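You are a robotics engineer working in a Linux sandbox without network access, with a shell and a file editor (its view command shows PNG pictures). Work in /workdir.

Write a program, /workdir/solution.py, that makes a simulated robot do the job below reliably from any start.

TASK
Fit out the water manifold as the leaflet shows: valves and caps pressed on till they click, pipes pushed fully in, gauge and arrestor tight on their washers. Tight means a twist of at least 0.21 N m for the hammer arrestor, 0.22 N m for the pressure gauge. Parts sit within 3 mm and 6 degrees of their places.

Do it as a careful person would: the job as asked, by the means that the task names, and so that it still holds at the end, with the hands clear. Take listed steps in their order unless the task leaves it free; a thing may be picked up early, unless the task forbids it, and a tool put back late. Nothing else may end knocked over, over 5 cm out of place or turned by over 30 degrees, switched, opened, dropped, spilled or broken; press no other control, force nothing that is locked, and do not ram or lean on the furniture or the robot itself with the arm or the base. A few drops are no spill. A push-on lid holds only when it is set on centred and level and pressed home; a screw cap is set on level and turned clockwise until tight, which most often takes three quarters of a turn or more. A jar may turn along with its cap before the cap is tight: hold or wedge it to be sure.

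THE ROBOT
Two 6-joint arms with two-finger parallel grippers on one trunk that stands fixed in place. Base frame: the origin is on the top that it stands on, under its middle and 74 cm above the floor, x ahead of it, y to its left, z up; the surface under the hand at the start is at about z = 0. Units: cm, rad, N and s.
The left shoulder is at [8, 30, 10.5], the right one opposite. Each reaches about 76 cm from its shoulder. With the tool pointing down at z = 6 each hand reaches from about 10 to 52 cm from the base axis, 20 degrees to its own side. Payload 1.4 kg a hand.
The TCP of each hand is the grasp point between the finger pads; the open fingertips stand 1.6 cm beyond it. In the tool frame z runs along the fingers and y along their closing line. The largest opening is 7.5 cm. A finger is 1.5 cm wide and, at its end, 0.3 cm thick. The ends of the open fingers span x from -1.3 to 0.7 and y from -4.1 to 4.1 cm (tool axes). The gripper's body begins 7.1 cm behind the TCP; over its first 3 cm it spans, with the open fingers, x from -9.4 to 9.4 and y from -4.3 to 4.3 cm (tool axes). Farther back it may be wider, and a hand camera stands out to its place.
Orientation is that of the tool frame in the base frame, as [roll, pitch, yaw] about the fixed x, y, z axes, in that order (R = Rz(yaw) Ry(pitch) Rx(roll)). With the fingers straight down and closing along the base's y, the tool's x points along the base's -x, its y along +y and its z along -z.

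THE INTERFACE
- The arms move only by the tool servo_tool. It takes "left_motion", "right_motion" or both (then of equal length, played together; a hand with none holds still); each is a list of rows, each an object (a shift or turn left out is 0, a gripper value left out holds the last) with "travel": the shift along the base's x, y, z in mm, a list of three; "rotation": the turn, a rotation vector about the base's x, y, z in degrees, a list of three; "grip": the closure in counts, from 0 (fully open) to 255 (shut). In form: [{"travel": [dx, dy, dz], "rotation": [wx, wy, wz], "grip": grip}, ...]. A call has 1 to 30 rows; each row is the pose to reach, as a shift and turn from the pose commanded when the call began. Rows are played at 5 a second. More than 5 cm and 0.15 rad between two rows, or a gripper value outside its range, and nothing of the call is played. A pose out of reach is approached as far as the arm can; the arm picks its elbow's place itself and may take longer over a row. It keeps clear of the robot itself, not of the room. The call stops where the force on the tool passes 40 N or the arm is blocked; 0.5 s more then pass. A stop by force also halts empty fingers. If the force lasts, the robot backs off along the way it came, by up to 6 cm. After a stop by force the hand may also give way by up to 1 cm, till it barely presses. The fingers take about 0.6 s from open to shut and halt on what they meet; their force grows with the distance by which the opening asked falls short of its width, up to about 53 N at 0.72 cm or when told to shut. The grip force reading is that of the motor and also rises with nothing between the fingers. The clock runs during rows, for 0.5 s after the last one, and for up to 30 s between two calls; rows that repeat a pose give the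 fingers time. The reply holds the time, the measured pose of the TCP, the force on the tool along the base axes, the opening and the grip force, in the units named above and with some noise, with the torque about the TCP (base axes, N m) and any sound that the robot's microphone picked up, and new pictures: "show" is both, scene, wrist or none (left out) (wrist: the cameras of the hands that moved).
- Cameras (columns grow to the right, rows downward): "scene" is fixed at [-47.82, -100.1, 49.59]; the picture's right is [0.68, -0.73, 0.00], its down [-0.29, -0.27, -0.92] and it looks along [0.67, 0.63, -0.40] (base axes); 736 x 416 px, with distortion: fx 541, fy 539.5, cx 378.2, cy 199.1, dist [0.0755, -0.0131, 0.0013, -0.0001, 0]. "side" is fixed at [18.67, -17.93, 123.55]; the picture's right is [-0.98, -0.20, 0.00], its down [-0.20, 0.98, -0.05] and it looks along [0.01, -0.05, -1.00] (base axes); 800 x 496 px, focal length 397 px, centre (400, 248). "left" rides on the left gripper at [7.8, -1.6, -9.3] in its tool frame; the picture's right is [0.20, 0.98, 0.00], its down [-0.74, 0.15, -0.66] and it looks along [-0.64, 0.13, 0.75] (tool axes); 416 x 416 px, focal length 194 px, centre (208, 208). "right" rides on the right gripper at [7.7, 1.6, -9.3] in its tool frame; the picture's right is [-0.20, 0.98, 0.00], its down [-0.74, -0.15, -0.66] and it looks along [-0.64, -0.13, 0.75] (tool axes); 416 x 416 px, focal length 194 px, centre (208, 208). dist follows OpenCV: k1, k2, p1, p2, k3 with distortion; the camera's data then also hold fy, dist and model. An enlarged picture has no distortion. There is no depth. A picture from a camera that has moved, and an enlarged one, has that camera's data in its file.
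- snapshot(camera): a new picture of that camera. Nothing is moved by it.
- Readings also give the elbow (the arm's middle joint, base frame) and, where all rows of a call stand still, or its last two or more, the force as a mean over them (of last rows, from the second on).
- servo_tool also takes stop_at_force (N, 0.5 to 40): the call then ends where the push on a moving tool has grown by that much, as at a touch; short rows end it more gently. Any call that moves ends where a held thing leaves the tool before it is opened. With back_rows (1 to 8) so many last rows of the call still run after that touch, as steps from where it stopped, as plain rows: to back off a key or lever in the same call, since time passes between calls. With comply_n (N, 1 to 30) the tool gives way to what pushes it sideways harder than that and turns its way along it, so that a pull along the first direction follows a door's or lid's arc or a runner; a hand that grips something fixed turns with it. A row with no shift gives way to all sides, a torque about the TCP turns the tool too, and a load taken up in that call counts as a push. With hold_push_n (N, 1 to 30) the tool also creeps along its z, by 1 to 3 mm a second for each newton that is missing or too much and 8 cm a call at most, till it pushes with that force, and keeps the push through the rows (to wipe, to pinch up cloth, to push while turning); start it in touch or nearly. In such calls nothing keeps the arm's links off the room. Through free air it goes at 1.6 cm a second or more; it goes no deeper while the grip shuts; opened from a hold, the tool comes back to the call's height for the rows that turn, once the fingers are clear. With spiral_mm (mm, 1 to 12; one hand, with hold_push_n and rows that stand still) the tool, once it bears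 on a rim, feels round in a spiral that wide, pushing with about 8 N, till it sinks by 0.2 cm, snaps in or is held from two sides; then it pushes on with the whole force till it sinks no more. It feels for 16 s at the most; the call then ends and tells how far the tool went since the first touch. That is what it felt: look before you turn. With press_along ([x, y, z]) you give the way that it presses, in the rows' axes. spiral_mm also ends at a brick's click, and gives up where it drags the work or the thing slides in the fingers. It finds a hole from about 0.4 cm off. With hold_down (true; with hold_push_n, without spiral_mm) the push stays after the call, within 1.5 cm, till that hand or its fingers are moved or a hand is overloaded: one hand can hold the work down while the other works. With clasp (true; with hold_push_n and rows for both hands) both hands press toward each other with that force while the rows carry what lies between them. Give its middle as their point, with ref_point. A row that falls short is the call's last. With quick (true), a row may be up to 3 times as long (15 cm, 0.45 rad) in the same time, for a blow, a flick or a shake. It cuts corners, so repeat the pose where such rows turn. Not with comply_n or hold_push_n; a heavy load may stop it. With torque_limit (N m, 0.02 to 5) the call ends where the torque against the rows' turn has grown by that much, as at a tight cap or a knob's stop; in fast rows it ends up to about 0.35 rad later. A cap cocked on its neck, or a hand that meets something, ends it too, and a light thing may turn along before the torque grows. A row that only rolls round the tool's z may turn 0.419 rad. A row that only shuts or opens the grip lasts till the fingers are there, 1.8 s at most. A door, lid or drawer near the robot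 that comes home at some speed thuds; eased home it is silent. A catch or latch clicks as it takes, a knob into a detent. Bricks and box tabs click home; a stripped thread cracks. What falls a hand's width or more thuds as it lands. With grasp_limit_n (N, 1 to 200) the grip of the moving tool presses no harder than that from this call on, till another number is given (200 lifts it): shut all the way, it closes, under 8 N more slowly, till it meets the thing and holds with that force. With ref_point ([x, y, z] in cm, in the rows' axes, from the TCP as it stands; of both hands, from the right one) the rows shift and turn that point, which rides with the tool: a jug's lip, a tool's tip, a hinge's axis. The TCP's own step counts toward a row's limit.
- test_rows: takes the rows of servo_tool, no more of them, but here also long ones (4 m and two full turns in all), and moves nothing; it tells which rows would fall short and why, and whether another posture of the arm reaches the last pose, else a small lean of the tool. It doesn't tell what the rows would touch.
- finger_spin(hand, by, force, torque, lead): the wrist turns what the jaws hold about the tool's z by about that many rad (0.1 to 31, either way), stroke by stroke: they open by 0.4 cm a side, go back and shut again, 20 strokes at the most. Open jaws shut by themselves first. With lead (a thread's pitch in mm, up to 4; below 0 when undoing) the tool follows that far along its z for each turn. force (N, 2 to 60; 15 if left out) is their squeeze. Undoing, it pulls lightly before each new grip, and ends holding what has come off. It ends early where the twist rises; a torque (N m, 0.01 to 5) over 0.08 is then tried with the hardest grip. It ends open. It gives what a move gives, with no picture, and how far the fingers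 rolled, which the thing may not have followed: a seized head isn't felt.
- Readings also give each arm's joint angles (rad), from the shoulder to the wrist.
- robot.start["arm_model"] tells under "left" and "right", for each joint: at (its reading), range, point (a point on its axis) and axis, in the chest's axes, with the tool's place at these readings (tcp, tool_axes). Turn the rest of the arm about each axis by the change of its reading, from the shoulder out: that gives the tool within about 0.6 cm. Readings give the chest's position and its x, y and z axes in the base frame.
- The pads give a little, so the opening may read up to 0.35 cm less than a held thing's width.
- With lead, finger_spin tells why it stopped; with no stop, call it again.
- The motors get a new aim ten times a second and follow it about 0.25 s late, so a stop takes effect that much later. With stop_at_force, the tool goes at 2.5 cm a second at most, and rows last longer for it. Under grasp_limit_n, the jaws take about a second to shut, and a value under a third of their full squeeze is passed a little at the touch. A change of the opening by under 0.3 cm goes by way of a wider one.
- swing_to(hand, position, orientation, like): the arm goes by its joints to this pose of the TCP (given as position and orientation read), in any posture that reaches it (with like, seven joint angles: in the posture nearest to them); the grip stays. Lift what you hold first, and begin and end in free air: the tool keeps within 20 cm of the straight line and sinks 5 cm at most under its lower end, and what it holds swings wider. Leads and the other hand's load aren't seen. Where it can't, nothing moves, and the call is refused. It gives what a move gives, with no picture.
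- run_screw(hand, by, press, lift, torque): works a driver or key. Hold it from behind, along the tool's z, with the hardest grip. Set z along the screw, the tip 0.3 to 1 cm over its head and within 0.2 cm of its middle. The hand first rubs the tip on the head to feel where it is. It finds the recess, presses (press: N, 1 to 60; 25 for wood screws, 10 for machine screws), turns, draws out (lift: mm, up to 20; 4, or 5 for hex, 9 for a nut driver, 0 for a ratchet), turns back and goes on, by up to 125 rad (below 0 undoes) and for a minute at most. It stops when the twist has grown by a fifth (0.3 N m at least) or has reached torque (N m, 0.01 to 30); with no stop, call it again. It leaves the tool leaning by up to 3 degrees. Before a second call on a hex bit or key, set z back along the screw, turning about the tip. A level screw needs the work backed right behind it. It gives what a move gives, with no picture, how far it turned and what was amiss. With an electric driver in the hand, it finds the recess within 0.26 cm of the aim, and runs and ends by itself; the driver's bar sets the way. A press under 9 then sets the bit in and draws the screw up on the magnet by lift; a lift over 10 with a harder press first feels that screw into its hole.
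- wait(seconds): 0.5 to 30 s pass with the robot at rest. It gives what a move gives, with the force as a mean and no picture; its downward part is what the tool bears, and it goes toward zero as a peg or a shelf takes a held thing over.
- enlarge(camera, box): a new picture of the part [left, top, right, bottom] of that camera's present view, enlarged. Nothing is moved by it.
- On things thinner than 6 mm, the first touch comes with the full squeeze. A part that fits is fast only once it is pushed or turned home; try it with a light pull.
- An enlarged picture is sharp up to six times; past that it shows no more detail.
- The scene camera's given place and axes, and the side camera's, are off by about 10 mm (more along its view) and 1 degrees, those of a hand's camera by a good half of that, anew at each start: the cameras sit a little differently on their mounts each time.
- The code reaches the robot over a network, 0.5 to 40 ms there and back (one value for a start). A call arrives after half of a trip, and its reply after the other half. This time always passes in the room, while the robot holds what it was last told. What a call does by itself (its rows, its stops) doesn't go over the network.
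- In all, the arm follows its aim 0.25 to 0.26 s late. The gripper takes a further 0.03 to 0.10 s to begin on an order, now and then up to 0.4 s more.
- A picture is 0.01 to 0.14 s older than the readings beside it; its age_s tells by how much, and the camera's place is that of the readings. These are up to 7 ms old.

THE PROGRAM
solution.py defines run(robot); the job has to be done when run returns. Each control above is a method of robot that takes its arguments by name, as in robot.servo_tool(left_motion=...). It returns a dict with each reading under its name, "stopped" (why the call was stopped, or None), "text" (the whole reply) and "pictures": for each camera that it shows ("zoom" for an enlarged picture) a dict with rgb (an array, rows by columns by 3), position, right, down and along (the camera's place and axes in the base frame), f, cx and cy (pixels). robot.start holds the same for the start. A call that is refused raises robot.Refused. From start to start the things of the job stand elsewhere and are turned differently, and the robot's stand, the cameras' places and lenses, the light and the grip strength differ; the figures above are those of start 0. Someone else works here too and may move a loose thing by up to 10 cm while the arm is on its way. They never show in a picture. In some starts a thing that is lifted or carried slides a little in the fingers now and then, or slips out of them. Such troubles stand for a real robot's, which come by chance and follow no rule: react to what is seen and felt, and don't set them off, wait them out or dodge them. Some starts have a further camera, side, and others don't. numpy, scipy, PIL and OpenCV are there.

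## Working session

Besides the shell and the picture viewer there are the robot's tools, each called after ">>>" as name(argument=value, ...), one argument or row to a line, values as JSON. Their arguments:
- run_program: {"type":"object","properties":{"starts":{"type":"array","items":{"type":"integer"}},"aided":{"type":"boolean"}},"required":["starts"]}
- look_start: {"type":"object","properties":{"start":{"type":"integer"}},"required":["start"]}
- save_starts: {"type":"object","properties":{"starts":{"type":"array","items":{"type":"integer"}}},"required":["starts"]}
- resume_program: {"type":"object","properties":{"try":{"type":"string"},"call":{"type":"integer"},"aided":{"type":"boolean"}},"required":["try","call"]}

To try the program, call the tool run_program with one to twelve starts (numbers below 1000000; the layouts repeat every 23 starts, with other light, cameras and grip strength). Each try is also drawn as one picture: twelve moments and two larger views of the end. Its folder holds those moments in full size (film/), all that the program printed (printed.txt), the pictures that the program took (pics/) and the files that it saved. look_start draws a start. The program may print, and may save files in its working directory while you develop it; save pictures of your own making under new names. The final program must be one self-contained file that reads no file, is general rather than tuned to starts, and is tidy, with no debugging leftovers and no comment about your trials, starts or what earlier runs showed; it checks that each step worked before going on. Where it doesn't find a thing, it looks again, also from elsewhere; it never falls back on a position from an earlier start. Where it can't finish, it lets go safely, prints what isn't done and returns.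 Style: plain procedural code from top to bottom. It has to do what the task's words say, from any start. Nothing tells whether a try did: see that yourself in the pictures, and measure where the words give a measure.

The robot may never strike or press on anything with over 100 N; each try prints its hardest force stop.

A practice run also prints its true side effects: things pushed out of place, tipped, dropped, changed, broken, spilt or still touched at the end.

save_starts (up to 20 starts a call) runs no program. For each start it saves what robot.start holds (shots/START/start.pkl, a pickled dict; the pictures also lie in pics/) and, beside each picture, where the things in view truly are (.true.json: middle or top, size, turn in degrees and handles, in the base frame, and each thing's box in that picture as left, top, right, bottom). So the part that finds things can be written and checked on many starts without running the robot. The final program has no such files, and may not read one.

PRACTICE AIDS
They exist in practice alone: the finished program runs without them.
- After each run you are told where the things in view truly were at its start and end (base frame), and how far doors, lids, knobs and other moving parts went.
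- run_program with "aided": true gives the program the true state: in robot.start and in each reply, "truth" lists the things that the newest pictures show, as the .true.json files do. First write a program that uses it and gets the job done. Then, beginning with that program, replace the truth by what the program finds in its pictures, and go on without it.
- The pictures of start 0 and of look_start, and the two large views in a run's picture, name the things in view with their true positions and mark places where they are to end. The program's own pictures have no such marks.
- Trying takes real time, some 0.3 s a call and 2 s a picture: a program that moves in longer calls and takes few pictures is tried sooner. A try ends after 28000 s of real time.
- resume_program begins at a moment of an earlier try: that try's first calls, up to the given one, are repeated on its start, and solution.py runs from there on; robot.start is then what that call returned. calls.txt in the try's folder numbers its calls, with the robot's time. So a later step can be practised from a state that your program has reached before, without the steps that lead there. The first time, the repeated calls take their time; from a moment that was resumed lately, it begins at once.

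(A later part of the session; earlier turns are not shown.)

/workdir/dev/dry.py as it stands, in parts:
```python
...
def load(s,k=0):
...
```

>>> run_program(
  starts=[230,234,235,243,245,246,247,248,249,250,251,252],
)

```text
start 230: the program ran to its end; ended at 1583 s after 2073 calls; force stops 0; side effects: none; picture: runs/036_start230/film.png
truly, at the start (base frame, cm): red tee handle middle [29.2, 21.0, 0.9], turned -97.0 degrees; red pipe middle [19.7, 12.0, 0.8], turned -87.0 degrees; red tee handle middle [28.5, 11.2, 0.9], turned -37.0 degrees; red pipe middle [8.3, -10.9, 0.8], turned -60.0 degrees; blue tee handle middle [41.9, -16.8, 0.9], turned -123.0 degrees; blue pipe middle [19.5, 4.5, 1.8], turned -90.0 degrees; blue tee handle middle [41.4, -30.0, 0.9], turned -10.0 degrees; blue pipe middle [19.1, -7.0, 0.8], turned -87.0 degrees; fiber washer middle [16.0, -68.4, 1.8], turned -90.0 degrees; fiber washer middle [16.0, -74.6, 1.8], turned -90.0 degrees; stop valve middle [35.2, -43.5, 3.4], turned -163.0 degrees; stop valve middle [-4.3, -66.5, 3.4], turned 164.0 degrees; stop valve middle [38.5, -51.7, 3.4], turned 56.0 degrees; stop valve middle [15.2, -83.2, 3.4], turned -80.0 degrees; blanking cap middle [27.7, -62.8, 1.4], turned -153.0 degrees; blanking cap middle [23.7, -68.7, 1.4], turned -177.0 degrees
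truly, at the end (base frame, cm): red tee handle middle [25.0, -31.1, 11.9], turned -90.0 degrees; red pipe middle [19.1, -31.1, 9.0], turned -102.0 degrees; red tee handle middle [25.0, -20.3, 11.9], turned -90.0 degrees; red pipe middle [19.1, -20.3, 9.0], turned -91.0 degrees; blue tee handle middle [25.0, -38.9, 11.9], turned -90.0 degrees; blue pipe middle [19.1, -38.9, 9.0], turned -91.0 degrees; blue tee handle middle [25.0, -44.3, 11.9], turned -91.0 degrees; blue pipe middle [19.1, -44.3, 9.0], turned -91.0 degrees; fiber washer middle [25.0, -13.5, 5.6], turned 119.0 degrees; fiber washer middle [25.0, -56.5, 5.6], turned 44.0 degrees; stop valve middle [23.8, -20.3, 8.8], turned -90.0 degrees; stop valve middle [23.8, -31.1, 8.8], turned -90.0 degrees; stop valve middle [23.8, -38.9, 8.8], turned -90.0 degrees; stop valve middle [23.8, -44.3, 8.8], turned -90.0 degrees; blanking cap middle [25.0, -49.7, 6.8], turned -17.0 degrees; blanking cap middle [25.0, -25.7, 6.8], turned -57.0 degrees

start 234: the program ran to its end; ended at 1543 s after 1804 calls; force stops 0; side effects: none; picture: runs/036_start234/film.png
truly, at the start (base frame, cm): red tee handle middle [33.3, 23.2, 0.9], turned 168.0 degrees; red pipe middle [11.7, 10.8, 0.8], turned -84.0 degrees; red tee handle middle [40.2, -24.4, 0.9], turned 71.0 degrees; red pipe middle [12.9, 5.0, 0.8], turned -82.0 degrees; blue tee handle middle [16.0, -13.3, 0.9], turned -77.0 degrees; blue pipe middle [34.4, 10.9, 0.8], turned -109.0 degrees; blue tee handle middle [6.0, -14.5, 0.9], turned 95.0 degrees; blue pipe middle [19.3, -5.1, 0.8], turned -102.0 degrees; fiber washer middle [21.0, -63.4, 1.8], turned -90.0 degrees; fiber washer middle [21.0, -69.6, 1.8], turned -90.0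 degrees; stop valve middle [54.9, -61.3, 3.4], turned -147.0 degrees; stop valve middle [3.1, -62.7, 3.4], turned 136.0 degrees; stop valve middle [23.4, -42.2, 3.4], turned 48.0 degrees; stop valve middle [38.3, -77.7, 3.4], turned 42.0 degrees; blanking cap middle [18.7, -24.9, 1.4], turned -82.0 degrees; blanking cap middle [0.5, -47.8, 1.4], turned -81.0 degrees
truly, at the end (base frame, cm): red tee handle middle [30.0, -26.1, 11.9], turned 86.0 degrees; red pipe middle [24.1, -15.3, 9.0], turned 90.0 degrees; red tee handle middle [30.0, -15.3, 11.9], turned 90.0 degrees; red pipe middle [24.1, -25.7, 9.0], turned 87.0 degrees; blue tee handle middle [30.0, -39.3, 11.9], turned 90.0 degrees; blue pipe middle [24.0, -33.9, 9.0], turned 90.0 degrees; blue tee handle middle [30.0, -33.9, 11.9], turned 90.0 degrees; blue pipe middle [24.1, -39.3, 9.0], turned -91.0 degrees; fiber washer middle [30.0, -51.5, 5.6], turned -120.0 degrees; fiber washer middle [30.0, -8.5, 5.6], turned 44.0 degrees; stop valve middle [28.8, -26.0, 8.8], turned -94.0 degrees; stop valve middle [28.8, -15.3, 8.8], turned -90.0 degrees; stop valve middle [28.8, -33.9, 8.8], turned -90.0 degrees; stop valve middle [28.8, -39.3, 8.8], turned -90.0 degrees; blanking cap middle [30.0, -20.7, 6.8], turned -38.0 degrees; blanking cap middle [30.0, -44.7, 6.8], turned -5.0 degrees

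start 235: the program ran to its end; ended at 1739 s after 3369 calls; force stops 0; side effects: none; picture: runs/036_start235/film.png
truly, at the start (base frame, cm): red tee handle middle [40.4, -16.7, 0.9], turned -77.0 degrees; red pipe middle [30.5, 12.9, 0.8], turned -66.0 degrees; red tee handle middle [17.6, -12.5, 0.9], turned 78.0 degrees; red pipe middle [9.0, -9.7, 0.8], turned -87.0 degrees; blue tee handle middle [16.2, 19.1, 0.9], turned -32.0 degrees; blue pipe middle [9.1, 6.9, 0.8], turned -81.0 degrees; blue tee handle middle [40.5, 9.2, 0.9], turned 116.0 degrees; blue pipe middle [19.5, -3.5, 1.8], turned -90.0 degrees; fiber washer middle [16.0, -68.4, 1.8], turned -90.0 degrees; fiber washer middle [16.0, -74.6, 1.8], turned -90.0 degrees; stop valve middle [50.7, -69.0, 3.4], turned 45.0 degrees; stop valve middle [24.7, -74.2, 3.4], turned -104.0 degrees; stop valve middle [13.5, -56.4, 3.4], turned -56.0 degrees; stop valve middle [44.8, -55.9, 3.4], turned 87.0 degrees; blanking cap middle [18.0, -35.4, 1.4], turned -54.0 degrees; blanking cap middle [33.6, -27.6, 1.4], turned 0.0 degrees
truly, at the end (base frame, cm): red tee handle middle [25.0, -20.3, 11.9], turned -91.0 degrees; red pipe middle [19.1, -20.3, 9.0], turned -91.0 degrees; red tee handle middle [25.0, -31.1, 11.9], turned 90.0 degrees; red pipe middle [19.1, -31.1, 9.0], turned -91.0 degrees; blue tee handle middle [25.0, -38.9, 11.9], turned -89.0 degrees; blue pipe middle [19.0, -44.3, 9.0], turned 91.0 degrees; blue tee handle middle [25.0, -44.3, 11.9], turned 91.0 degrees; blue pipe middle [19.0, -38.9, 9.0], turned -91.0 degrees; fiber washer middle [25.0, -13.5, 5.6], turned 89.0 degrees; fiber washer middle [25.0, -56.5, 5.6], turned 30.0 degrees; stop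 valve middle [23.8, -44.3, 8.8], turned -90.0 degrees; stop valve middle [23.8, -31.1, 8.8], turned -90.0 degrees; stop valve middle [23.8, -20.3, 8.8], turned -90.0 degrees; stop valve middle [23.8, -38.9, 8.8], turned -90.0 degrees; blanking cap middle [25.0, -49.7, 6.8], turned -38.0 degrees; blanking cap middle [25.0, -25.7, 6.8], turned 15.0 degrees

start 243: the program ran to its end; ended at 1535 s after 2083 calls; force stops 0; side effects: none; picture: runs/036_start243/film.png
truly, at the start (base frame, cm): red tee handle middle [37.5, -16.0, 0.9], turned 114.0 degrees; red pipe middle [13.1, 2.5, 0.8], turned -123.0 degrees; red tee handle middle [45.4, 0.7, 0.9], turned -44.0 degrees; red pipe middle [24.5, 5.5, 1.8], turned -90.0 degrees; blue tee handle middle [43.4, -7.7, 0.9], turned -146.0 degrees; blue pipe middle [24.5, 9.5, 1.8], turned -90.0 degrees; blue tee handle middle [13.6, -10.1, 0.9], turned 147.0 degrees; blue pipe middle [27.9, -2.5, 0.8], turned 112.0 degrees; fiber washer middle [21.0, -63.4, 1.8], turned -90.0 degrees; fiber washer middle [20.9, -70.0, 1.7], turned -89.0 degrees; stop valve middle [49.8, -72.1, 3.4], turned -33.0 degrees; stop valve middle [5.3, -52.7, 3.4], turned -43.0 degrees; stop valve middle [13.6, -71.7, 3.4], turned -92.0 degrees; stop valve middle [45.9, -57.5, 3.4], turned -83.0 degrees; blanking cap middle [37.7, -6.3, 1.4], turned 4.0 degrees; blanking cap middle [10.9, -40.3, 1.4], turned -43.0 degrees
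truly, at the end (base frame, cm): red tee handle middle [30.0, -26.1, 11.9], turned 89.0 degrees; red pipe middle [24.0, -26.1, 9.0], turned 90.0 degrees; red tee handle middle [30.0, -15.3, 11.9], turned -90.0 degrees; red pipe middle [24.1, -15.3, 9.0], turned -91.0 degrees; blue tee handle middle [30.0, -39.3, 11.9], turned 90.0 degrees; blue pipe middle [24.0, -39.3, 9.0], turned -90.0 degrees; blue tee handle middle [30.0, -33.9, 11.9], turned 90.0 degrees; blue pipe middle [24.0, -33.9, 9.0], turned 88.0 degrees; fiber washer middle [30.0, -8.4, 5.6], turned -16.0 degrees; fiber washer middle [30.0, -51.5, 5.6], turned -164.0 degrees; stop valve middle [28.8, -39.3, 8.8], turned -90.0 degrees; stop valve middle [28.8, -33.9, 8.8], turned -90.0 degrees; stop valve middle [28.8, -15.3, 8.8], turned -90.0 degrees; stop valve middle [28.8, -26.1, 8.8], turned -90.0 degrees; blanking cap middle [30.0, -20.7, 6.8], turned 34.0 degrees; blanking cap middle [30.0, -44.7, 6.8], turned 61.0 degrees

start 245: the program ran to its end; ended at 1546 s after 1871 calls; force stops 0; side effects: none; picture: runs/036_start245/film.png
truly, at the start (base frame, cm): red tee handle middle [51.0, -4.3, 0.9], turned -135.0 degrees; red pipe middle [11.3, 3.1, 0.8], turned -79.0 degrees; red tee handle middle [40.0, -1.2, 0.9], turned 45.0 degrees; red pipe middle [10.8, -2.7, 0.8], turned -83.0 degrees; blue tee handle middle [44.7, 19.9, 0.9], turned 140.0 degrees; blue pipe middle [24.5, 9.5, 1.8], turned -90.0 degrees; blue tee handle middle [34.8, 17.2, 0.9], turned -46.0 degrees; blue pipe middle [27.3, -2.7, 0.8], turned -72.0 degrees; fiber washer middle [21.0, -63.4, 1.8], turned -90.0 degrees; fiber washer middle [21.0, -69.6, 1.8], turned -90.0 degrees;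 stop valve middle [48.5, -74.4, 3.4], turned 43.0 degrees; stop valve middle [28.7, -56.8, 3.4], turned -94.0 degrees; stop valve middle [45.5, -65.4, 3.4], turned -111.0 degrees; stop valve middle [21.8, -48.4, 3.4], turned -113.0 degrees; blanking cap middle [45.4, -50.8, 1.4], turned -147.0 degrees; blanking cap middle [36.1, -25.2, 1.4], turned -160.0 degrees
truly, at the end (base frame, cm): red tee handle middle [30.0, -26.1, 11.9], turned -90.0 degrees; red pipe middle [24.1, -15.3, 9.0], turned 89.0 degrees; red tee handle middle [30.0, -15.3, 11.9], turned 90.0 degrees; red pipe middle [23.8, -26.1, 9.0], turned -91.0 degrees; blue tee handle middle [30.0, -39.3, 11.9], turned -90.0 degrees; blue pipe middle [24.1, -33.9, 9.0], turned -90.0 degrees; blue tee handle middle [30.0, -33.9, 11.9], turned -89.0 degrees; blue pipe middle [24.1, -39.3, 9.0], turned -90.0 degrees; fiber washer middle [30.0, -8.5, 5.6], turned -1.0 degrees; fiber washer middle [30.0, -51.6, 5.6], turned -1.0 degrees; stop valve middle [28.8, -33.9, 8.8], turned -90.0 degrees; stop valve middle [28.8, -39.3, 8.8], turned -90.0 degrees; stop valve middle [28.8, -26.1, 8.8], turned -90.0 degrees; stop valve middle [28.8, -15.3, 8.8], turned -90.0 degrees; blanking cap middle [30.0, -20.7, 6.8], turned -26.0 degrees; blanking cap middle [30.0, -44.7, 6.8], turned -130.0 degrees

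start 246: the program ran to its end; ended at 1699 s after 1499 calls; force stops 0; side effects: none; picture: runs/036_start246/film.png
truly, at the start (base frame, cm): red tee handle middle [38.7, 14.4, 0.9], turned -31.0 degrees; red pipe middle [24.0, 7.8, 0.8], turned -21.0 degrees; red tee handle middle [24.9, 23.2, 0.9], turned 113.0 degrees; red pipe middle [11.8, -13.0, 0.8], turned -51.0 degrees; blue tee handle middle [38.2, 5.6, 0.9], turned -138.0 degrees; blue pipe middle [10.6, 2.8, 1.8], turned -45.0 degrees; blue tee handle middle [46.0, 16.0, 0.9], turned 172.0 degrees; blue pipe middle [24.7, 0.0, 0.8], turned -39.0 degrees; fiber washer middle [59.7, -51.2, 1.8], turned -45.0 degrees; fiber washer middle [64.2, -55.3, 1.8], turned -43.0 degrees; stop valve middle [77.6, -55.1, 3.4], turned -137.0 degrees; stop valve middle [53.3, -47.9, 3.4], turned 42.0 degrees; stop valve middle [36.6, -45.5, 3.4], turned -119.0 degrees; stop valve middle [74.5, -40.6, 3.4], turned 2.0 degrees; blanking cap middle [58.5, -24.1, 1.4], turned -122.0 degrees; blanking cap middle [69.4, -27.4, 1.4], turned 137.0 degrees
truly, at the end (base frame, cm): red tee handle middle [38.7, 14.4, 0.9], turned -31.0 degrees; red pipe middle [27.8, -15.0, 9.0], turned -46.0 degrees; red tee handle middle [24.9, 23.2, 0.9], turned 113.0 degrees; red pipe middle [6.3, -7.0, 0.8], turned -172.0 degrees; blue tee handle middle [38.2, 5.6, 0.9], turned -138.0 degrees; blue pipe middle [10.6, 2.8, 1.8], turned -45.0 degrees; blue tee handle middle [46.0, 16.0, 0.9], turned 172.0 degrees; blue pipe middle [24.7, 0.0, 0.8], turned -39.0 degrees; fiber washer middle [27.2, -6.0, 5.6], turned 0.0 degrees; fiber washer middle [57.7, -36.5, 5.6], turned -44.0 degrees; stop valve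 middle [48.1, -28.6, 8.8], turned -45.0 degrees; stop valve middle [38.8, -19.3, 8.8], turned -45.0 degrees; stop valve middle [31.2, -11.7, 8.8], turned -45.0 degrees; stop valve middle [44.3, -24.8, 8.8], turned -45.0 degrees; blanking cap middle [35.9, -14.6, 6.8], turned 73.0 degrees; blanking cap middle [52.8, -31.6, 6.8], turned 138.0 degrees
Not fitted: red pipe, blue pipe, blue pipe, red handle, red handle, blue handle, blue handle

start 247: the program ran to its end; ended at 1293 s after 1269 calls; force stops 0; side effects: none; picture: runs/036_start247/film.png
truly, at the start (base frame, cm): red tee handle middle [40.8, -5.0, 0.9], turned 51.0 degrees; red pipe middle [10.8, 6.5, 0.8], turned -118.0 degrees; red tee handle middle [27.7, 19.0, 0.9], turned 10.0 degrees; red pipe middle [24.5, 5.5, 1.8], turned -90.0 degrees; blue tee handle middle [34.1, 9.6, 0.9], turned -26.0 degrees; blue pipe middle [25.4, 11.5, 1.8], turned -90.0 degrees; blue tee handle middle [47.9, -12.8, 0.9], turned -118.0 degrees; blue pipe middle [16.7, -4.7, 0.8], turned -83.0 degrees; fiber washer middle [21.0, -63.4, 1.8], turned -90.0 degrees; fiber washer middle [21.0, -69.6, 1.8], turned -90.0 degrees; stop valve middle [37.4, -35.9, 3.4], turned -118.0 degrees; stop valve middle [27.0, -61.3, 3.4], turned -26.0 degrees; stop valve middle [9.8, -50.7, 3.4], turned -166.0 degrees; stop valve middle [36.4, -57.7, 3.4], turned 124.0 degrees; blanking cap middle [16.4, -47.2, 1.4], turned -5.0 degrees; blanking cap middle [44.9, -57.2, 1.4], turned -128.0 degrees
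truly, at the end (base frame, cm): red tee handle middle [30.0, -15.3, 11.9], turned 90.0 degrees; red pipe middle [24.1, -26.1, 9.0], turned 90.0 degrees; red tee handle middle [30.0, -26.1, 11.9], turned -89.0 degrees; red pipe middle [24.1, -15.3, 9.0], turned -91.0 degrees; blue tee handle middle [30.0, -39.3, 11.9], turned 89.0 degrees; blue pipe middle [24.0, -39.3, 9.0], turned -91.0 degrees; blue tee handle middle [30.0, -33.9, 11.9], turned -89.0 degrees; blue pipe middle [24.0, -33.9, 9.0], turned -90.0 degrees; fiber washer middle [30.0, -8.5, 5.6], turned 89.0 degrees; fiber washer middle [30.1, -51.5, 5.6], turned 0.0 degrees; stop valve middle [28.8, -26.1, 8.8], turned -90.0 degrees; stop valve middle [28.8, -39.3, 8.8], turned -90.0 degrees; stop valve middle [28.8, -15.3, 8.8], turned -90.0 degrees; stop valve middle [28.8, -33.9, 8.8], turned -90.0 degrees; blanking cap middle [30.0, -20.7, 6.8], turned 70.0 degrees; blanking cap middle [30.0, -44.7, 6.8], turned -158.0 degrees

start 248: the program ran to its end; ended at 1914 s after 2293 calls; force stops 0; side effects: none; picture: runs/036_start248/film.png
truly, at the start (base frame, cm): red tee handle middle [12.5, 1.7, 0.9], turned 76.0 degrees; red pipe middle [12.8, 8.5, 0.8], turned -71.0 degrees; red tee handle middle [24.0, 25.0, 0.9], turned -61.0 degrees; red pipe middle [33.0, -3.6, 0.8], turned -90.0 degrees; blue tee handle middle [14.4, -19.4, 0.9], turned 37.0 degrees; blue pipe middle [24.5, 9.5, 1.8], turned -90.0 degrees; blue tee handle middle [45.4, 11.7, 0.9], turned -121.0 degrees; blue pipe middle [20.5, -7.1, 0.8], turned -60.0 degrees; fiber washer middle [21.0, -63.4, 1.8], turned -90.0 degrees; fiber washer middle [21.0, -69.6, 1.8], turned -90.0 degrees; stop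 valve middle [22.1, -47.6, 3.4], turned -138.0 degrees; stop valve middle [0.1, -51.0, 3.4], turned 53.0 degrees; stop valve middle [63.2, -50.4, 3.4], turned -106.0 degrees; stop valve middle [37.4, -38.1, 3.4], turned 157.0 degrees; blanking cap middle [53.1, -67.8, 1.4], turned 24.0 degrees; blanking cap middle [21.1, -31.2, 1.4], turned 175.0 degrees
truly, at the end (base frame, cm): red tee handle middle [30.0, -15.3, 11.9], turned 89.0 degrees; red pipe middle [24.1, -15.3, 9.0], turned -91.0 degrees; red tee handle middle [30.0, -26.1, 11.9], turned -90.0 degrees; red pipe middle [24.1, -26.0, 9.0], turned -91.0 degrees; blue tee handle middle [30.0, -39.3, 11.9], turned -90.0 degrees; blue pipe middle [24.0, -33.9, 9.0], turned -90.0 degrees; blue tee handle middle [30.0, -33.9, 11.9], turned 90.0 degrees; blue pipe middle [24.1, -39.3, 9.0], turned -90.0 degrees; fiber washer middle [30.0, -51.5, 5.6], turned -121.0 degrees; fiber washer middle [30.0, -8.5, 5.6], turned -1.0 degrees; stop valve middle [28.8, -26.1, 8.8], turned -90.0 degrees; stop valve middle [28.8, -39.3, 8.8], turned -90.0 degrees; stop valve middle [28.8, -33.9, 8.8], turned -90.0 degrees; stop valve middle [28.8, -15.3, 8.8], turned -90.0 degrees; blanking cap middle [30.0, -44.7, 6.8], turned 39.0 degrees; blanking cap middle [30.0, -20.7, 6.8], turned -94.0 degrees

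start 249: the program ran to its end; ended at 1990 s after 1625 calls; force stops 0; side effects: none; picture: runs/036_start249/film.png
truly, at the start (base frame, cm): red tee handle middle [15.5, 14.0, 0.9], turned 57.0 degrees; red pipe middle [21.3, 9.1, 0.8], turned -53.0 degrees; red tee handle middle [27.0, -16.4, 0.9], turned 117.0 degrees; red pipe middle [13.4, 0.0, 1.8], turned -45.0 degrees; blue tee handle middle [21.0, -12.6, 0.9], turned 1.0 degrees; blue pipe middle [10.6, 2.8, 1.8], turned -45.0 degrees; blue tee handle middle [45.2, 3.4, 0.9], turned 100.0 degrees; blue pipe middle [24.1, 3.2, 0.8], turned -27.0 degrees; fiber washer middle [59.7, -51.2, 1.8], turned -45.0 degrees; fiber washer middle [64.1, -55.6, 1.8], turned -45.0 degrees; stop valve middle [76.8, -37.1, 3.4], turned 178.0 degrees; stop valve middle [34.8, -32.0, 3.4], turned -164.0 degrees; stop valve middle [60.3, -59.9, 3.4], turned -144.0 degrees; stop valve middle [53.8, -19.0, 3.4], turned 104.0 degrees; blanking cap middle [38.7, -4.5, 1.4], turned -48.0 degrees; blanking cap middle [48.7, -54.5, 1.4], turned 103.0 degrees
truly, at the end (base frame, cm): red tee handle middle [39.7, -18.5, 11.9], turned -45.0 degrees; red pipe middle [35.5, -22.7, 9.0], turned -45.0 degrees; red tee handle middle [32.0, -10.8, 11.9], turned 135.0 degrees; red pipe middle [27.8, -15.0, 9.0], turned -45.0 degrees; blue tee handle middle [49.0, -27.8, 11.9], turned 135.0 degrees; blue pipe middle [44.8, -32.0, 9.0], turned -45.0 degrees; blue tee handle middle [45.2, -24.0, 11.9], turned 135.0 degrees; blue pipe middle [41.0, -28.2, 9.0], turned -45.0 degrees; fiber washer middle [27.2, -6.0, 5.6], turned -61.0 degrees; fiber washer middle [57.6, -36.4, 5.6], turned -30.0 degrees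; stop valve middle [48.1, -28.6, 8.8], turned -45.0 degrees; stop valve middle [38.8, -19.3, 8.8], turned -45.0 degrees; stop valve middle [31.2, -11.7, 8.8], turned -45.0 degrees; stop valve middle [44.3, -24.8, 8.8], turned -45.0 degrees; blanking cap middle [35.9, -14.6, 6.8], turned -78.0 degrees; blanking cap middle [52.8, -31.6, 6.8], turned 132.0 degrees

start 250: the program ran to its end; ended at 1841 s after 1582 calls; force stops 0; side effects: none; picture: runs/036_start250/film.png
truly, at the start (base frame, cm): red tee handle middle [35.6, 33.8, 0.9], turned -17.0 degrees; red pipe middle [24.9, 48.0, 0.8], turned -118.0 degrees; red tee handle middle [46.0, 32.4, 0.9], turned 53.0 degrees; red pipe middle [24.5, 35.5, 1.8], turned -90.0 degrees; blue tee handle middle [16.1, 24.3, 0.9], turned 32.0 degrees; blue pipe middle [24.5, 39.5, 1.8], turned -90.0 degrees; blue tee handle middle [41.4, 41.1, 0.9], turned -109.0 degrees; blue pipe middle [33.7, 27.1, 0.8], turned -103.0 degrees; fiber washer middle [21.0, -33.4, 1.8], turned -90.0 degrees; fiber washer middle [21.0, -39.6, 1.8], turned -90.0 degrees; stop valve middle [38.7, -7.2, 3.4], turned -145.0 degrees; stop valve middle [34.7, -28.7, 3.4], turned 13.0 degrees; stop valve middle [31.5, -45.5, 3.4], turned 42.0 degrees; stop valve middle [40.8, -24.2, 3.4], turned 154.0 degrees; blanking cap middle [45.2, 8.6, 1.4], turned 63.0 degrees; blanking cap middle [39.6, -37.1, 1.4], turned 122.0 degrees
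truly, at the end (base frame, cm): red tee handle middle [30.0, 3.9, 11.9], turned -90.0 degrees; red pipe middle [24.1, 14.7, 9.0], turned -90.0 degrees; red tee handle middle [30.0, 14.7, 11.9], turned 90.0 degrees; red pipe middle [24.1, 3.9, 9.0], turned 90.0 degrees; blue tee handle middle [30.0, -9.3, 11.9], turned -90.0 degrees; blue pipe middle [24.1, -3.9, 9.0], turned -90.0 degrees; blue tee handle middle [30.0, -3.9, 11.9], turned -89.0 degrees; blue pipe middle [24.1, -9.3, 9.0], turned 90.0 degrees; fiber washer middle [30.0, -21.5, 5.6], turned -60.0 degrees; fiber washer middle [30.0, 21.5, 5.6], turned -45.0 degrees; stop valve middle [28.8, 14.7, 8.8], turned -90.0 degrees; stop valve middle [28.8, 3.9, 8.8], turned -90.0 degrees; stop valve middle [28.8, -3.9, 8.8], turned -90.0 degrees; stop valve middle [28.8, -9.3, 8.8], turned -90.0 degrees; blanking cap middle [30.0, 9.3, 6.8], turned -11.0 degrees; blanking cap middle [30.0, -14.7, 6.8], turned 168.0 degrees

start 251: the program ran to its end; ended at 1367 s after 1735 calls; force stops 0; side effects: none; picture: runs/036_start251/film.png
truly, at the start (base frame, cm): red tee handle middle [38.4, -6.5, 0.9], turned -16.0 degrees; red pipe middle [38.0, 1.1, 0.8], turned -114.0 degrees; red tee handle middle [23.1, -13.9, 0.9], turned 126.0 degrees; red pipe middle [24.5, 0.5, 1.8], turned -90.0 degrees; blue tee handle middle [17.0, -11.2, 0.9], turned 138.0 degrees; blue pipe middle [24.5, 4.5, 1.8], turned -90.0 degrees; blue tee handle middle [25.0, 13.7, 0.9], turned 142.0 degrees; blue pipe middle [23.9, -8.7, 0.8], turned 90.0 degrees; fiber washer middle [21.0, -68.4, 1.8], turned -90.0 degrees; fiber washer middle [21.0, -74.6, 1.8], turned -90.0 degrees; stop valve middle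 [8.6, -68.4, 3.4], turned -160.0 degrees; stop valve middle [22.5, -46.2, 3.4], turned -157.0 degrees; stop valve middle [24.6, -58.0, 3.4], turned 92.0 degrees; stop valve middle [41.3, -57.0, 3.4], turned -136.0 degrees; blanking cap middle [17.0, -63.1, 1.4], turned -15.0 degrees; blanking cap middle [39.1, -77.8, 1.4], turned -11.0 degrees
truly, at the end (base frame, cm): red tee handle middle [30.0, -20.3, 11.9], turned -90.0 degrees; red pipe middle [24.1, -31.1, 9.0], turned -91.0 degrees; red tee handle middle [30.0, -31.1, 11.9], turned 90.0 degrees; red pipe middle [24.0, -20.3, 9.0], turned -91.0 degrees; blue tee handle middle [30.0, -38.9, 11.9], turned 90.0 degrees; blue pipe middle [24.1, -38.9, 9.0], turned -90.0 degrees; blue tee handle middle [30.0, -44.3, 11.9], turned 90.0 degrees; blue pipe middle [24.0, -44.3, 9.0], turned 91.0 degrees; fiber washer middle [30.0, -13.6, 5.6], turned 29.0 degrees; fiber washer middle [30.0, -56.5, 5.6], turned 120.0 degrees; stop valve middle [28.8, -20.3, 8.8], turned -90.0 degrees; stop valve middle [28.8, -38.9, 8.8], turned -90.0 degrees; stop valve middle [28.8, -44.3, 8.8], turned -90.0 degrees; stop valve middle [28.8, -31.1, 8.8], turned -90.0 degrees; blanking cap middle [30.0, -25.7, 6.8], turned 75.0 degrees; blanking cap middle [30.0, -49.7, 6.8], turned -12.0 degrees

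start 252: the program ran to its end; ended at 1417 s after 1637 calls; force stops 0; side effects: none; picture: runs/036_start252/film.png
truly, at the start (base frame, cm): red tee handle middle [10.8, -2.3, 0.9], turned -102.0 degrees; red pipe middle [14.0, 6.3, 0.8], turned -63.0 degrees; red tee handle middle [27.2, 23.2, 0.9], turned 50.0 degrees; red pipe middle [25.6, 5.4, 1.8], turned -90.0 degrees; blue tee handle middle [22.3, -6.8, 0.9], turned 173.0 degrees; blue pipe middle [36.7, 6.4, 0.8], turned -124.0 degrees; blue tee handle middle [13.3, -7.5, 0.9], turned 12.0 degrees; blue pipe middle [34.7, -1.8, 0.8], turned -82.0 degrees; fiber washer middle [21.0, -63.4, 1.8], turned -90.0 degrees; fiber washer middle [21.0, -69.6, 1.8], turned -90.0 degrees; stop valve middle [28.2, -72.9, 3.4], turned -55.0 degrees; stop valve middle [43.4, -57.8, 3.4], turned -50.0 degrees; stop valve middle [7.1, -51.4, 3.4], turned 52.0 degrees; stop valve middle [38.4, -46.2, 3.4], turned 113.0 degrees; blanking cap middle [26.9, -59.0, 1.4], turned 170.0 degrees; blanking cap middle [63.9, -56.8, 1.4], turned 58.0 degrees
truly, at the end (base frame, cm): red tee handle middle [30.0, -15.3, 11.9], turned 89.0 degrees; red pipe middle [24.1, -26.1, 9.0], turned -91.0 degrees; red tee handle middle [30.0, -26.1, 11.9], turned -91.0 degrees; red pipe middle [24.0, -15.2, 9.0], turned -92.0 degrees; blue tee handle middle [30.0, -39.3, 11.9], turned -90.0 degrees; blue pipe middle [24.0, -33.9, 9.0], turned 90.0 degrees; blue tee handle middle [30.0, -33.9, 11.9], turned -89.0 degrees; blue pipe middle [24.0, -39.3, 9.0], turned -91.0 degrees; fiber washer middle [30.0, -8.4, 5.6], turned 29.0 degrees; fiber washer middle [29.9, -51.5, 5.6], turned 15.0 degrees; stop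 valve middle [28.8, -39.3, 8.8], turned -90.0 degrees; stop valve middle [28.8, -15.3, 8.8], turned -91.0 degrees; stop valve middle [28.8, -26.1, 8.8], turned -90.0 degrees; stop valve middle [28.8, -33.9, 8.8], turned -91.0 degrees; blanking cap middle [30.0, -20.7, 6.8], turned -115.0 degrees; blanking cap middle [30.0, -44.7, 6.8], turned 117.0 degrees
```

```bash
cd /workdir; ls runs/036_start246 runs/036_start246/film; ls runs/036_start246/pics | wc -l; ls runs/036_start246/pics | tail -4; tail -5 runs/036_start246/calls.txt | cut -c1-300; cat runs/036_start246/pics/$(ls runs/036_start246/pics | grep json | tail -1)
```

```text
runs/036_start246:
calls.txt
film
film.png
pics
printed.txt
solution.py

runs/036_start246/film:
00_0s.png
01_55s.png
02_97s.png
03_161s.png
04_230s.png
05_388s.png
06_553s.png
07_808s.png
08_952s.png
09_1179s.png
10_1380s.png
11_1699s.png
662
998_right.json
998_right.png
999_zoom.json
999_zoom.png
1495 1697.0 s servo_tool
1496 1697.1 s test_rows
1497 1697.2 s test_rows
1498 1697.2 s test_rows
1499 1699.0 s servo_tool
{"position": [1.3, -18.16, 12.7], "right": [-0.4771, 0.8779, 0.0407], "down": [0.5291, 0.2501, 0.8109], "along": [0.7018, 0.4084, -0.5838], "f": 480.1, "cx": 208.0, "cy": 265.0, "age_s": 0.021}
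```

View /workdir/runs/036_start246/film.png

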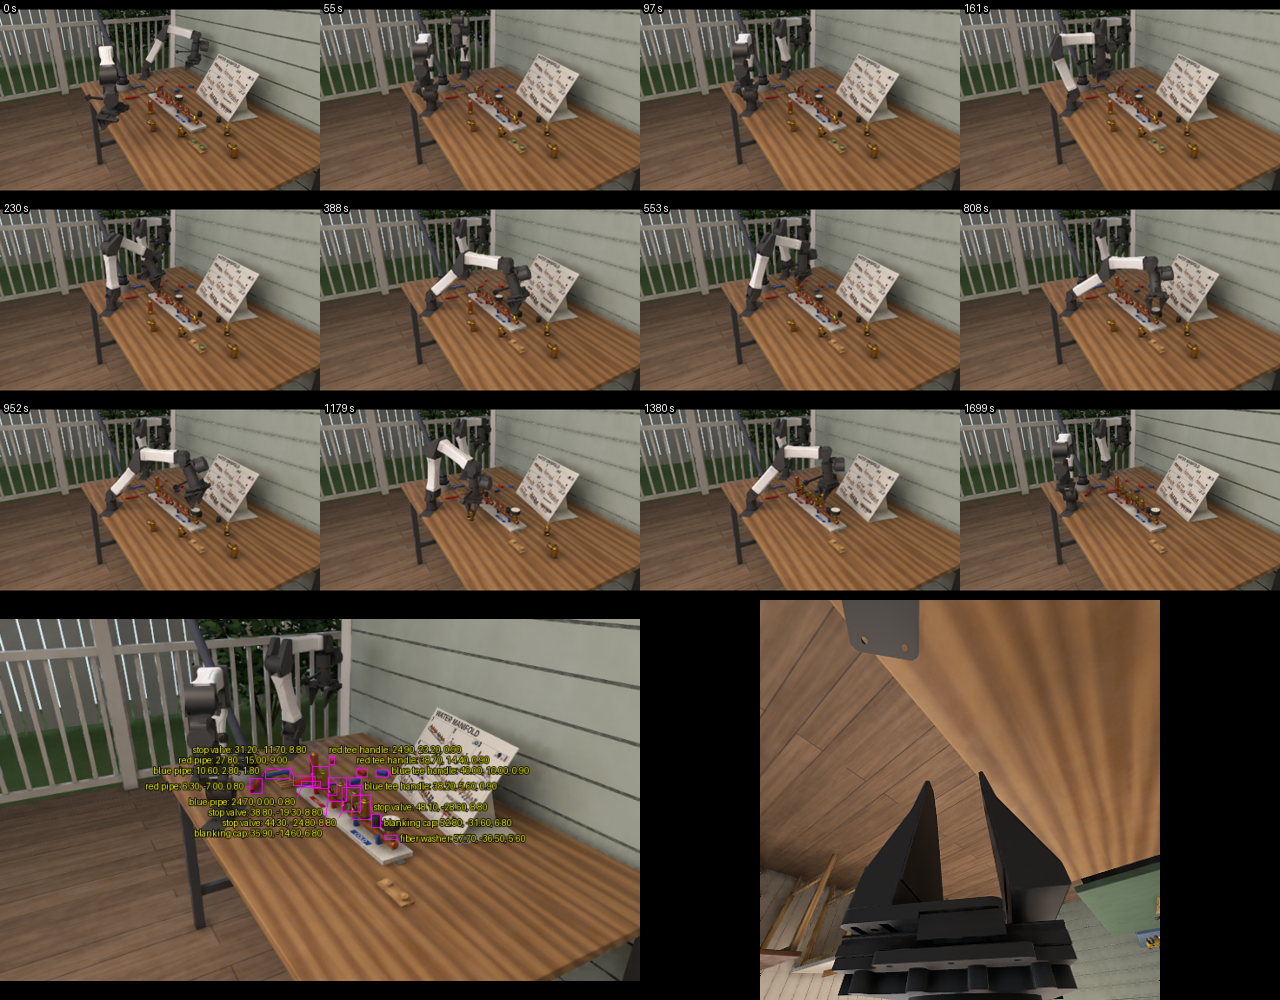

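```bash
cd /workdir && cat > dev/pv.py <<'E'
import sys,glob,os,json,cv2,numpy as np
def pics(d): return sorted(((int(os.path.basename(f).split('_')[0]),f) for f in glob.glob(f'/workdir/runs/{d}/pics/*.png')))
def times(d): return {int(l.split()[0]):l.split()[1] for l in open(f'/workdir/runs/{d}/calls.txt') if l.split()[0].isdigit()}
def sheet(d,L,c=8,s=208,out='a'):
    T=times(d); ims=[]
    for n,f in L:
        im=cv2.resize(cv2.imread(f),(s,s),interpolation=cv2.INTER_AREA); cv2.putText(im,f'{n} {T.get(n,"")}',(3,14),0,.45,(0,255,255),1); ims.append(im)
    ims+=[ims[0]*0]*(-len(ims)%c); cv2.imwrite(f'/workdir/v/{out}.png',np.vstack([np.hstack(ims[i:i+c]) for i in range(0,len(ims),c)]))
if __name__=='__main__':
    d=sys.argv[1]; P=pics(d)
    if sys.argv[2]=='at':
        p=np.array(list(map(float,sys.argv[3:6]))); a,b=map(int,sys.argv[6:8]); L=[]
        for n,f in P:
            try: j=json.load(open(f[:-3]+'json'))
            except Exception: continue
            r=p-j['position']; z=r@j['along']; u,v=j['cx']+j['f']*(r@j['right'])/z,j['cy']+j['f']*(r@j['down'])/z
            if a<=n<=b and z>2 and 20<u<396 and 20<v<396: L.append((n,f))
        print(len(L),[n for n,_ in L]); sheet(d,L[::-(-len(L)//48)])
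    elif '-' in sys.argv[2]:
        a,b=map(int,sys.argv[2].split('-')); L=[x for x in P if a<=x[0]<=b]; print(len(L)); sheet(d,L[:48])
    else: sheet(d,[x for x in P if str(x[0]) in sys.argv[2:]],min(4,len(sys.argv)-2),416)
E
python dev/pv.py 036_start246 at 9 -10 1 0 1500; awk '{print $4}' runs/036_start246/calls.txt | sort | uniq -c; ls runs/036_start246/pics | sort -n | tail -2
```

```text
49 [0, 31, 33, 49, 51, 71, 78, 90, 100, 182, 183, 184, 716, 994, 995, 996, 997, 998, 999, 1176, 1177, 1178, 1179, 1259, 1260, 1262, 1280, 1281, 1282, 1283, 1284, 1291, 1292, 1300, 1302, 1360, 1373, 1374, 1375, 1386, 1416, 1418, 1427, 1435, 1437, 1439, 1445, 1449, 1450]
    243 enlarge
    507 servo_tool
     84 snapshot
    665 test_rows
1450_left.json
1450_left.png
```

View /workdir/v/a.png

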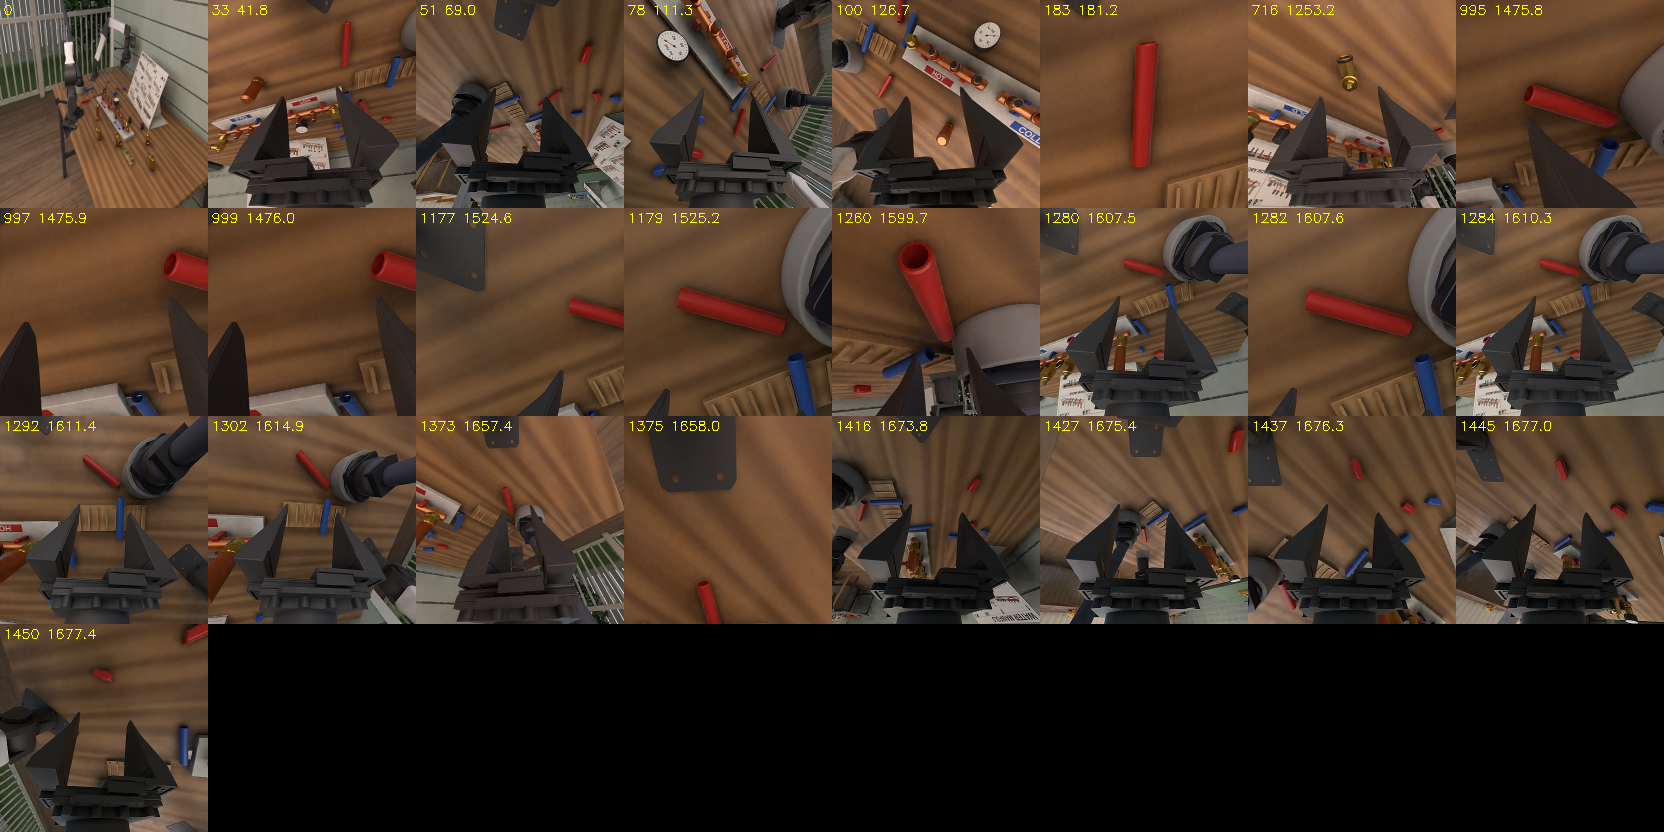

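```bash
cd /workdir && sed -n '1170,1380p' runs/036_start246/calls.txt | awk '{if($4!=p){printf "\n%s %s %s",$1,$2,$4;p=$4}else printf "+"}'; python dev/pv.py 036_start246 1259 1260 1261 1262; cat runs/036_start246/pics/1259_*.json; grep -n "STEP 1[01] " runs/035_start124/log.txt; ls runs/035_start124/marks/*_job.pkl | cat -n | tail -12
```

```text
1170 1522.8 test_rows+++++++++++++
1184 1531.3 servo_tool
1185 1531.3 test_rows++++++++++
1196 1538.8 servo_tool+
1198 1540.0 snapshot
1199 1540.2 enlarge
1200 1540.4 test_rows
1201 1540.4 enlarge
1202 1549.4 test_rows++++++++++
1213 1565.3 servo_tool
1214 1565.5 test_rows+++
1218 1571.2 servo_tool
1219 1571.3 snapshot
1220 1571.4 enlarge++
1223 1572.3 snapshot
1224 1572.6 test_rows++++
1229 1576.0 servo_tool
1230 1576.0 snapshot+
1232 1576.7 test_rows+++++
1238 1579.1 servo_tool
1239 1579.2 snapshot
1240 1579.4 enlarge
1241 1579.6 snapshot
1242 1580.1 test_rows
1243 1584.8 servo_tool
1244 1584.9 test_rows+++
1248 1589.9 servo_tool
1249 1590.0 snapshot
1250 1590.3 test_rows+
1252 1593.1 servo_tool
1253 1593.2 snapshot
1254 1593.5 enlarge
1255 1593.8 test_rows
1256 1596.5 servo_tool
1257 1596.5 snapshot
1258 1596.7 enlarge
1259 1599.7 servo_tool
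1260 1599.7 snapshot
1261 1600.1 test_rows+
1263 1602.7 servo_tool
1264 1602.8 snapshot
1265 1602.9 enlarge
1266 1603.2 test_rows+++++
1272 1606.2 servo_tool
1273 1606.3 snapshot
1274 1606.5 enlarge++
1277 1607.2 test_rows++++++
1284 1610.3 servo_tool
1285 1610.4 snapshot
1286 1610.6 enlarge+
1288 1611.0 test_rows++++++++
1297 1614.2 servo_tool
1298 1614.3 snapshot
1299 1614.5 enlarge
1300 1614.8 test_rows+++++++++
1310 1618.0 servo_tool
1311 1618.1 snapshot
1312 1618.3 enlarge+
1314 1619.0 test_rows+++++
1320 1625.3 servo_tool
1321 1625.5 test_rows+
1323 1630.4 servo_tool
1324 1630.4 snapshot
1325 1630.8 enlarge+
1327 1634.2 servo_tool
1328 1634.3 snapshot
1329 1634.5 enlarge++
1332 1635.6 test_rows+
1334 1639.6 servo_tool
1335 1639.6 snapshot
1336 1639.8 test_rows++
1339 1642.6 servo_tool
1340 1642.7 snapshot
1341 1642.9 enlarge+
1343 1643.3 test_rows++
1346 1646.2 servo_tool
1347 1646.2 snapshot
1348 1646.5 enlarge
1349 1647.0 test_rows+++
1353 1649.9 servo_tool
1354 1649.9 snapshot
1355 1650.2 enlarge+
1357 1650.9 test_rows++++++
1364 1654.0 servo_tool
1365 1654.0 snapshot
1366 1654.3 enlarge
1367 1654.5 test_rows++++
1372 1657.4 servo_tool
1373 1657.4 snapshot
1374 1657.7 enlarge
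1375 1658.0 snapshot
1376 1660.8 servo_tool
1377 1660.9 snapshot
1378 1661.1 enlarge++{"position": [5.9, -17.26, 7.81], "right": [-0.9952, 0.0165, 0.0966], "down": [0.0978, 0.1159, 0.9885], "along": [0.0051, 0.9931, -0.117], "f": 193.9, "cx": 208.0, "cy": 208.0, "age_s": 0.053}1472:1269 1513.6 STEP 10 pipe red 14.7
1540:1364 1569.2 STEP 11 pipe red 3.9
    18	runs/035_start124/marks/1214_job.pkl
    19	runs/035_start124/marks/1236_job.pkl
    20	runs/035_start124/marks/1269_job.pkl
    21	runs/035_start124/marks/1364_job.pkl
    22	runs/035_start124/marks/1417_job.pkl
    23	runs/035_start124/marks/1501_job.pkl
    24	runs/035_start124/marks/1551_job.pkl
    25	runs/035_start124/marks/1590_job.pkl
    26	runs/035_start124/marks/1627_job.pkl
    27	runs/035_start124/marks/1658_job.pkl
    28	runs/035_start124/marks/1693_job.pkl
    29	runs/035_start124/marks/1724_job.pkl
```

View /workdir/v/a.png

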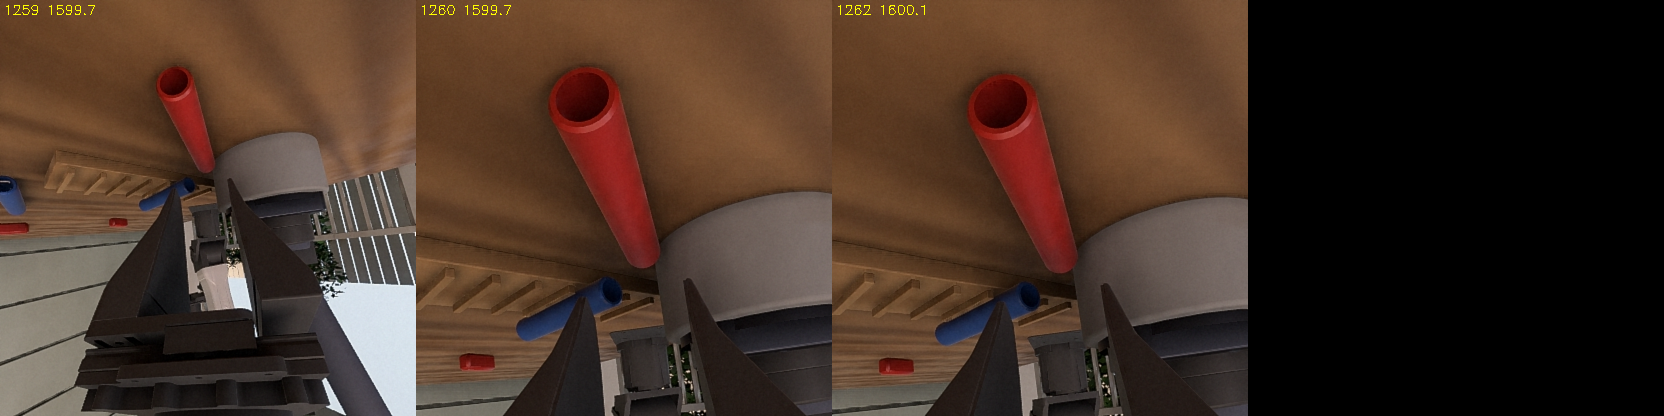

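```bash
cd /workdir && grep -h "IN PLACE pipe" runs/03[01]_*/log.txt runs/02[5-9]_*/log.txt | sed -E 's/[][]/ /g' | awk '{print $13}' | sort -n | head -20| tr '\n' ' '; cat > /tmp/f.py <<'E'
import sys; sys.path.insert(0,'/workdir/dev')
from pv import *
d=sys.argv[1]; p=np.array([25,-26.1,9.]); L=[]
for n,f in pics(d):
    try: j=json.load(open(f[:-3]+'json'))
    except Exception: continue
    P=np.array(j['position']); R=np.array([j['right'],j['down'],j['along']])
    tcp=P+np.array([-7.7,-1.6,9.3])@np.array([[-.2,.98,0],[-.74,-.15,-.66],[-.64,-.13,.75]]).T@R
    if abs(tcp[1]-p[1])<2.6 and 16<tcp[0]<34 and 7<tcp[2]<17: L.append((n,f)); print(n,tcp.round(1),end='; ')
sheet(d,L[:48],out=sys.argv[2])
E
python /tmp/f.py 036_start245 a; echo; python /tmp/f.py 036_start234 b
```

```text
-1.45 -0.39 -0.31 -0.25 -0.24 -0.24 -0.18 -0.15 -0.12 -0.12 -0.12 -0.12 -0.12 -0.12 -0.11 -0.11 -0.11 -0.11 -0.11 -0.11 157 [ 26.8 -24.1  15.3]; 685 [ 29.9 -26.2  13.4]; 686 [ 29.9 -26.2  13.4]; 689 [ 30.  -26.1  10.6]; 690 [ 30.  -26.1  10.6]; 694 [ 29.9 -26.1   9.1]; 695 [ 29.9 -26.1   9.1]; 699 [ 30.  -25.8  15.5]; 1343 [ 19.9 -26.1  12.3]; 1344 [ 20.  -26.1  12.3]; 1348 [ 22.2 -26.1  11.2]; 1349 [ 22.2 -26.1  11.2]; 1354 [ 22.2 -26.   11.3]; 1355 [ 22.2 -26.   11.3]; 1361 [ 22.3 -26.   11.2]; 1362 [ 22.3 -26.   11.2]; 1368 [ 22.4 -26.   11.2]; 1369 [ 22.4 -26.   11.2]; 1373 [ 22.4 -25.9  14.1]; 1380 [ 21.8 -26.   13.3]; 1381 [ 21.8 -26.   13.3]; 1382 [ 21.8 -26.   13.3]; 1385 [ 21.8 -26.3  11.2]; 1394 [ 22.8 -26.2  10.3]; 1395 [ 22.8 -26.2  10.3]; 1402 [ 23.  -26.1  10.3]; 1403 [ 23.  -26.1  10.3]; 1409 [ 23.  -26.2  10.3]; 1410 [ 23.  -26.2  10.3]; 1414 [ 23.2 -26.1  13.9]; 1419 [ 22.8 -26.1  13.5]; 1420 [ 22.8 -26.1  13.5]; 1423 [ 22.6 -26.2  11.2]; 1432 [ 23.3 -26.1  10.1]; 1433 [ 23.3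 -26.1  10.1]; 1439 [ 23.3 -26.1  10.1]; 1440 [ 23.3 -26.1  10.1]; 1446 [ 23.3 -26.2  10.1]; 1447 [ 23.3 -26.2  10.1]; 1451 [ 23.2 -26.2  13.8]; 1787 [ 29.5 -26.1  16.1]; 1788 [ 29.5 -26.1  16.1]; 1791 [ 29.6 -26.2  12.8]; 1792 [ 29.6 -26.2  12.8]; 1799 [ 29.6 -26.3  12.5]; 1800 [ 29.6 -26.3  12.5]; 1804 [ 29.5 -26.5  15.6]; 
1136 [ 29.7 -25.8  14.6]; 1137 [ 29.7 -25.8  14.6]; 1140 [ 29.6 -25.7  11.7]; 1141 [ 29.6 -25.7  11.7]; 1145 [ 29.6 -25.8  10.1]; 1146 [ 29.6 -25.8  10.1]; 1150 [ 29.9 -25.9  16.7]; 1507 [ 18.2 -24.3  12.6]; 1508 [ 18.2 -24.3  12.6]; 1512 [ 21.6 -24.7  10.6]; 1513 [ 21.6 -24.7  10.6]; 1518 [ 21.5 -24.7  10.7]; 1519 [ 21.5 -24.7  10.7]; 1523 [ 21.5 -24.7  13.6]; 1770 [ 29.5 -25.6  14.4]; 1771 [ 29.5 -25.6  14.4]; 1778 [ 29.4 -25.6  14. ]; 1779 [ 29.4 -25.6  14. ]; 1783 [ 29.5 -25.6  17. ]; 
```

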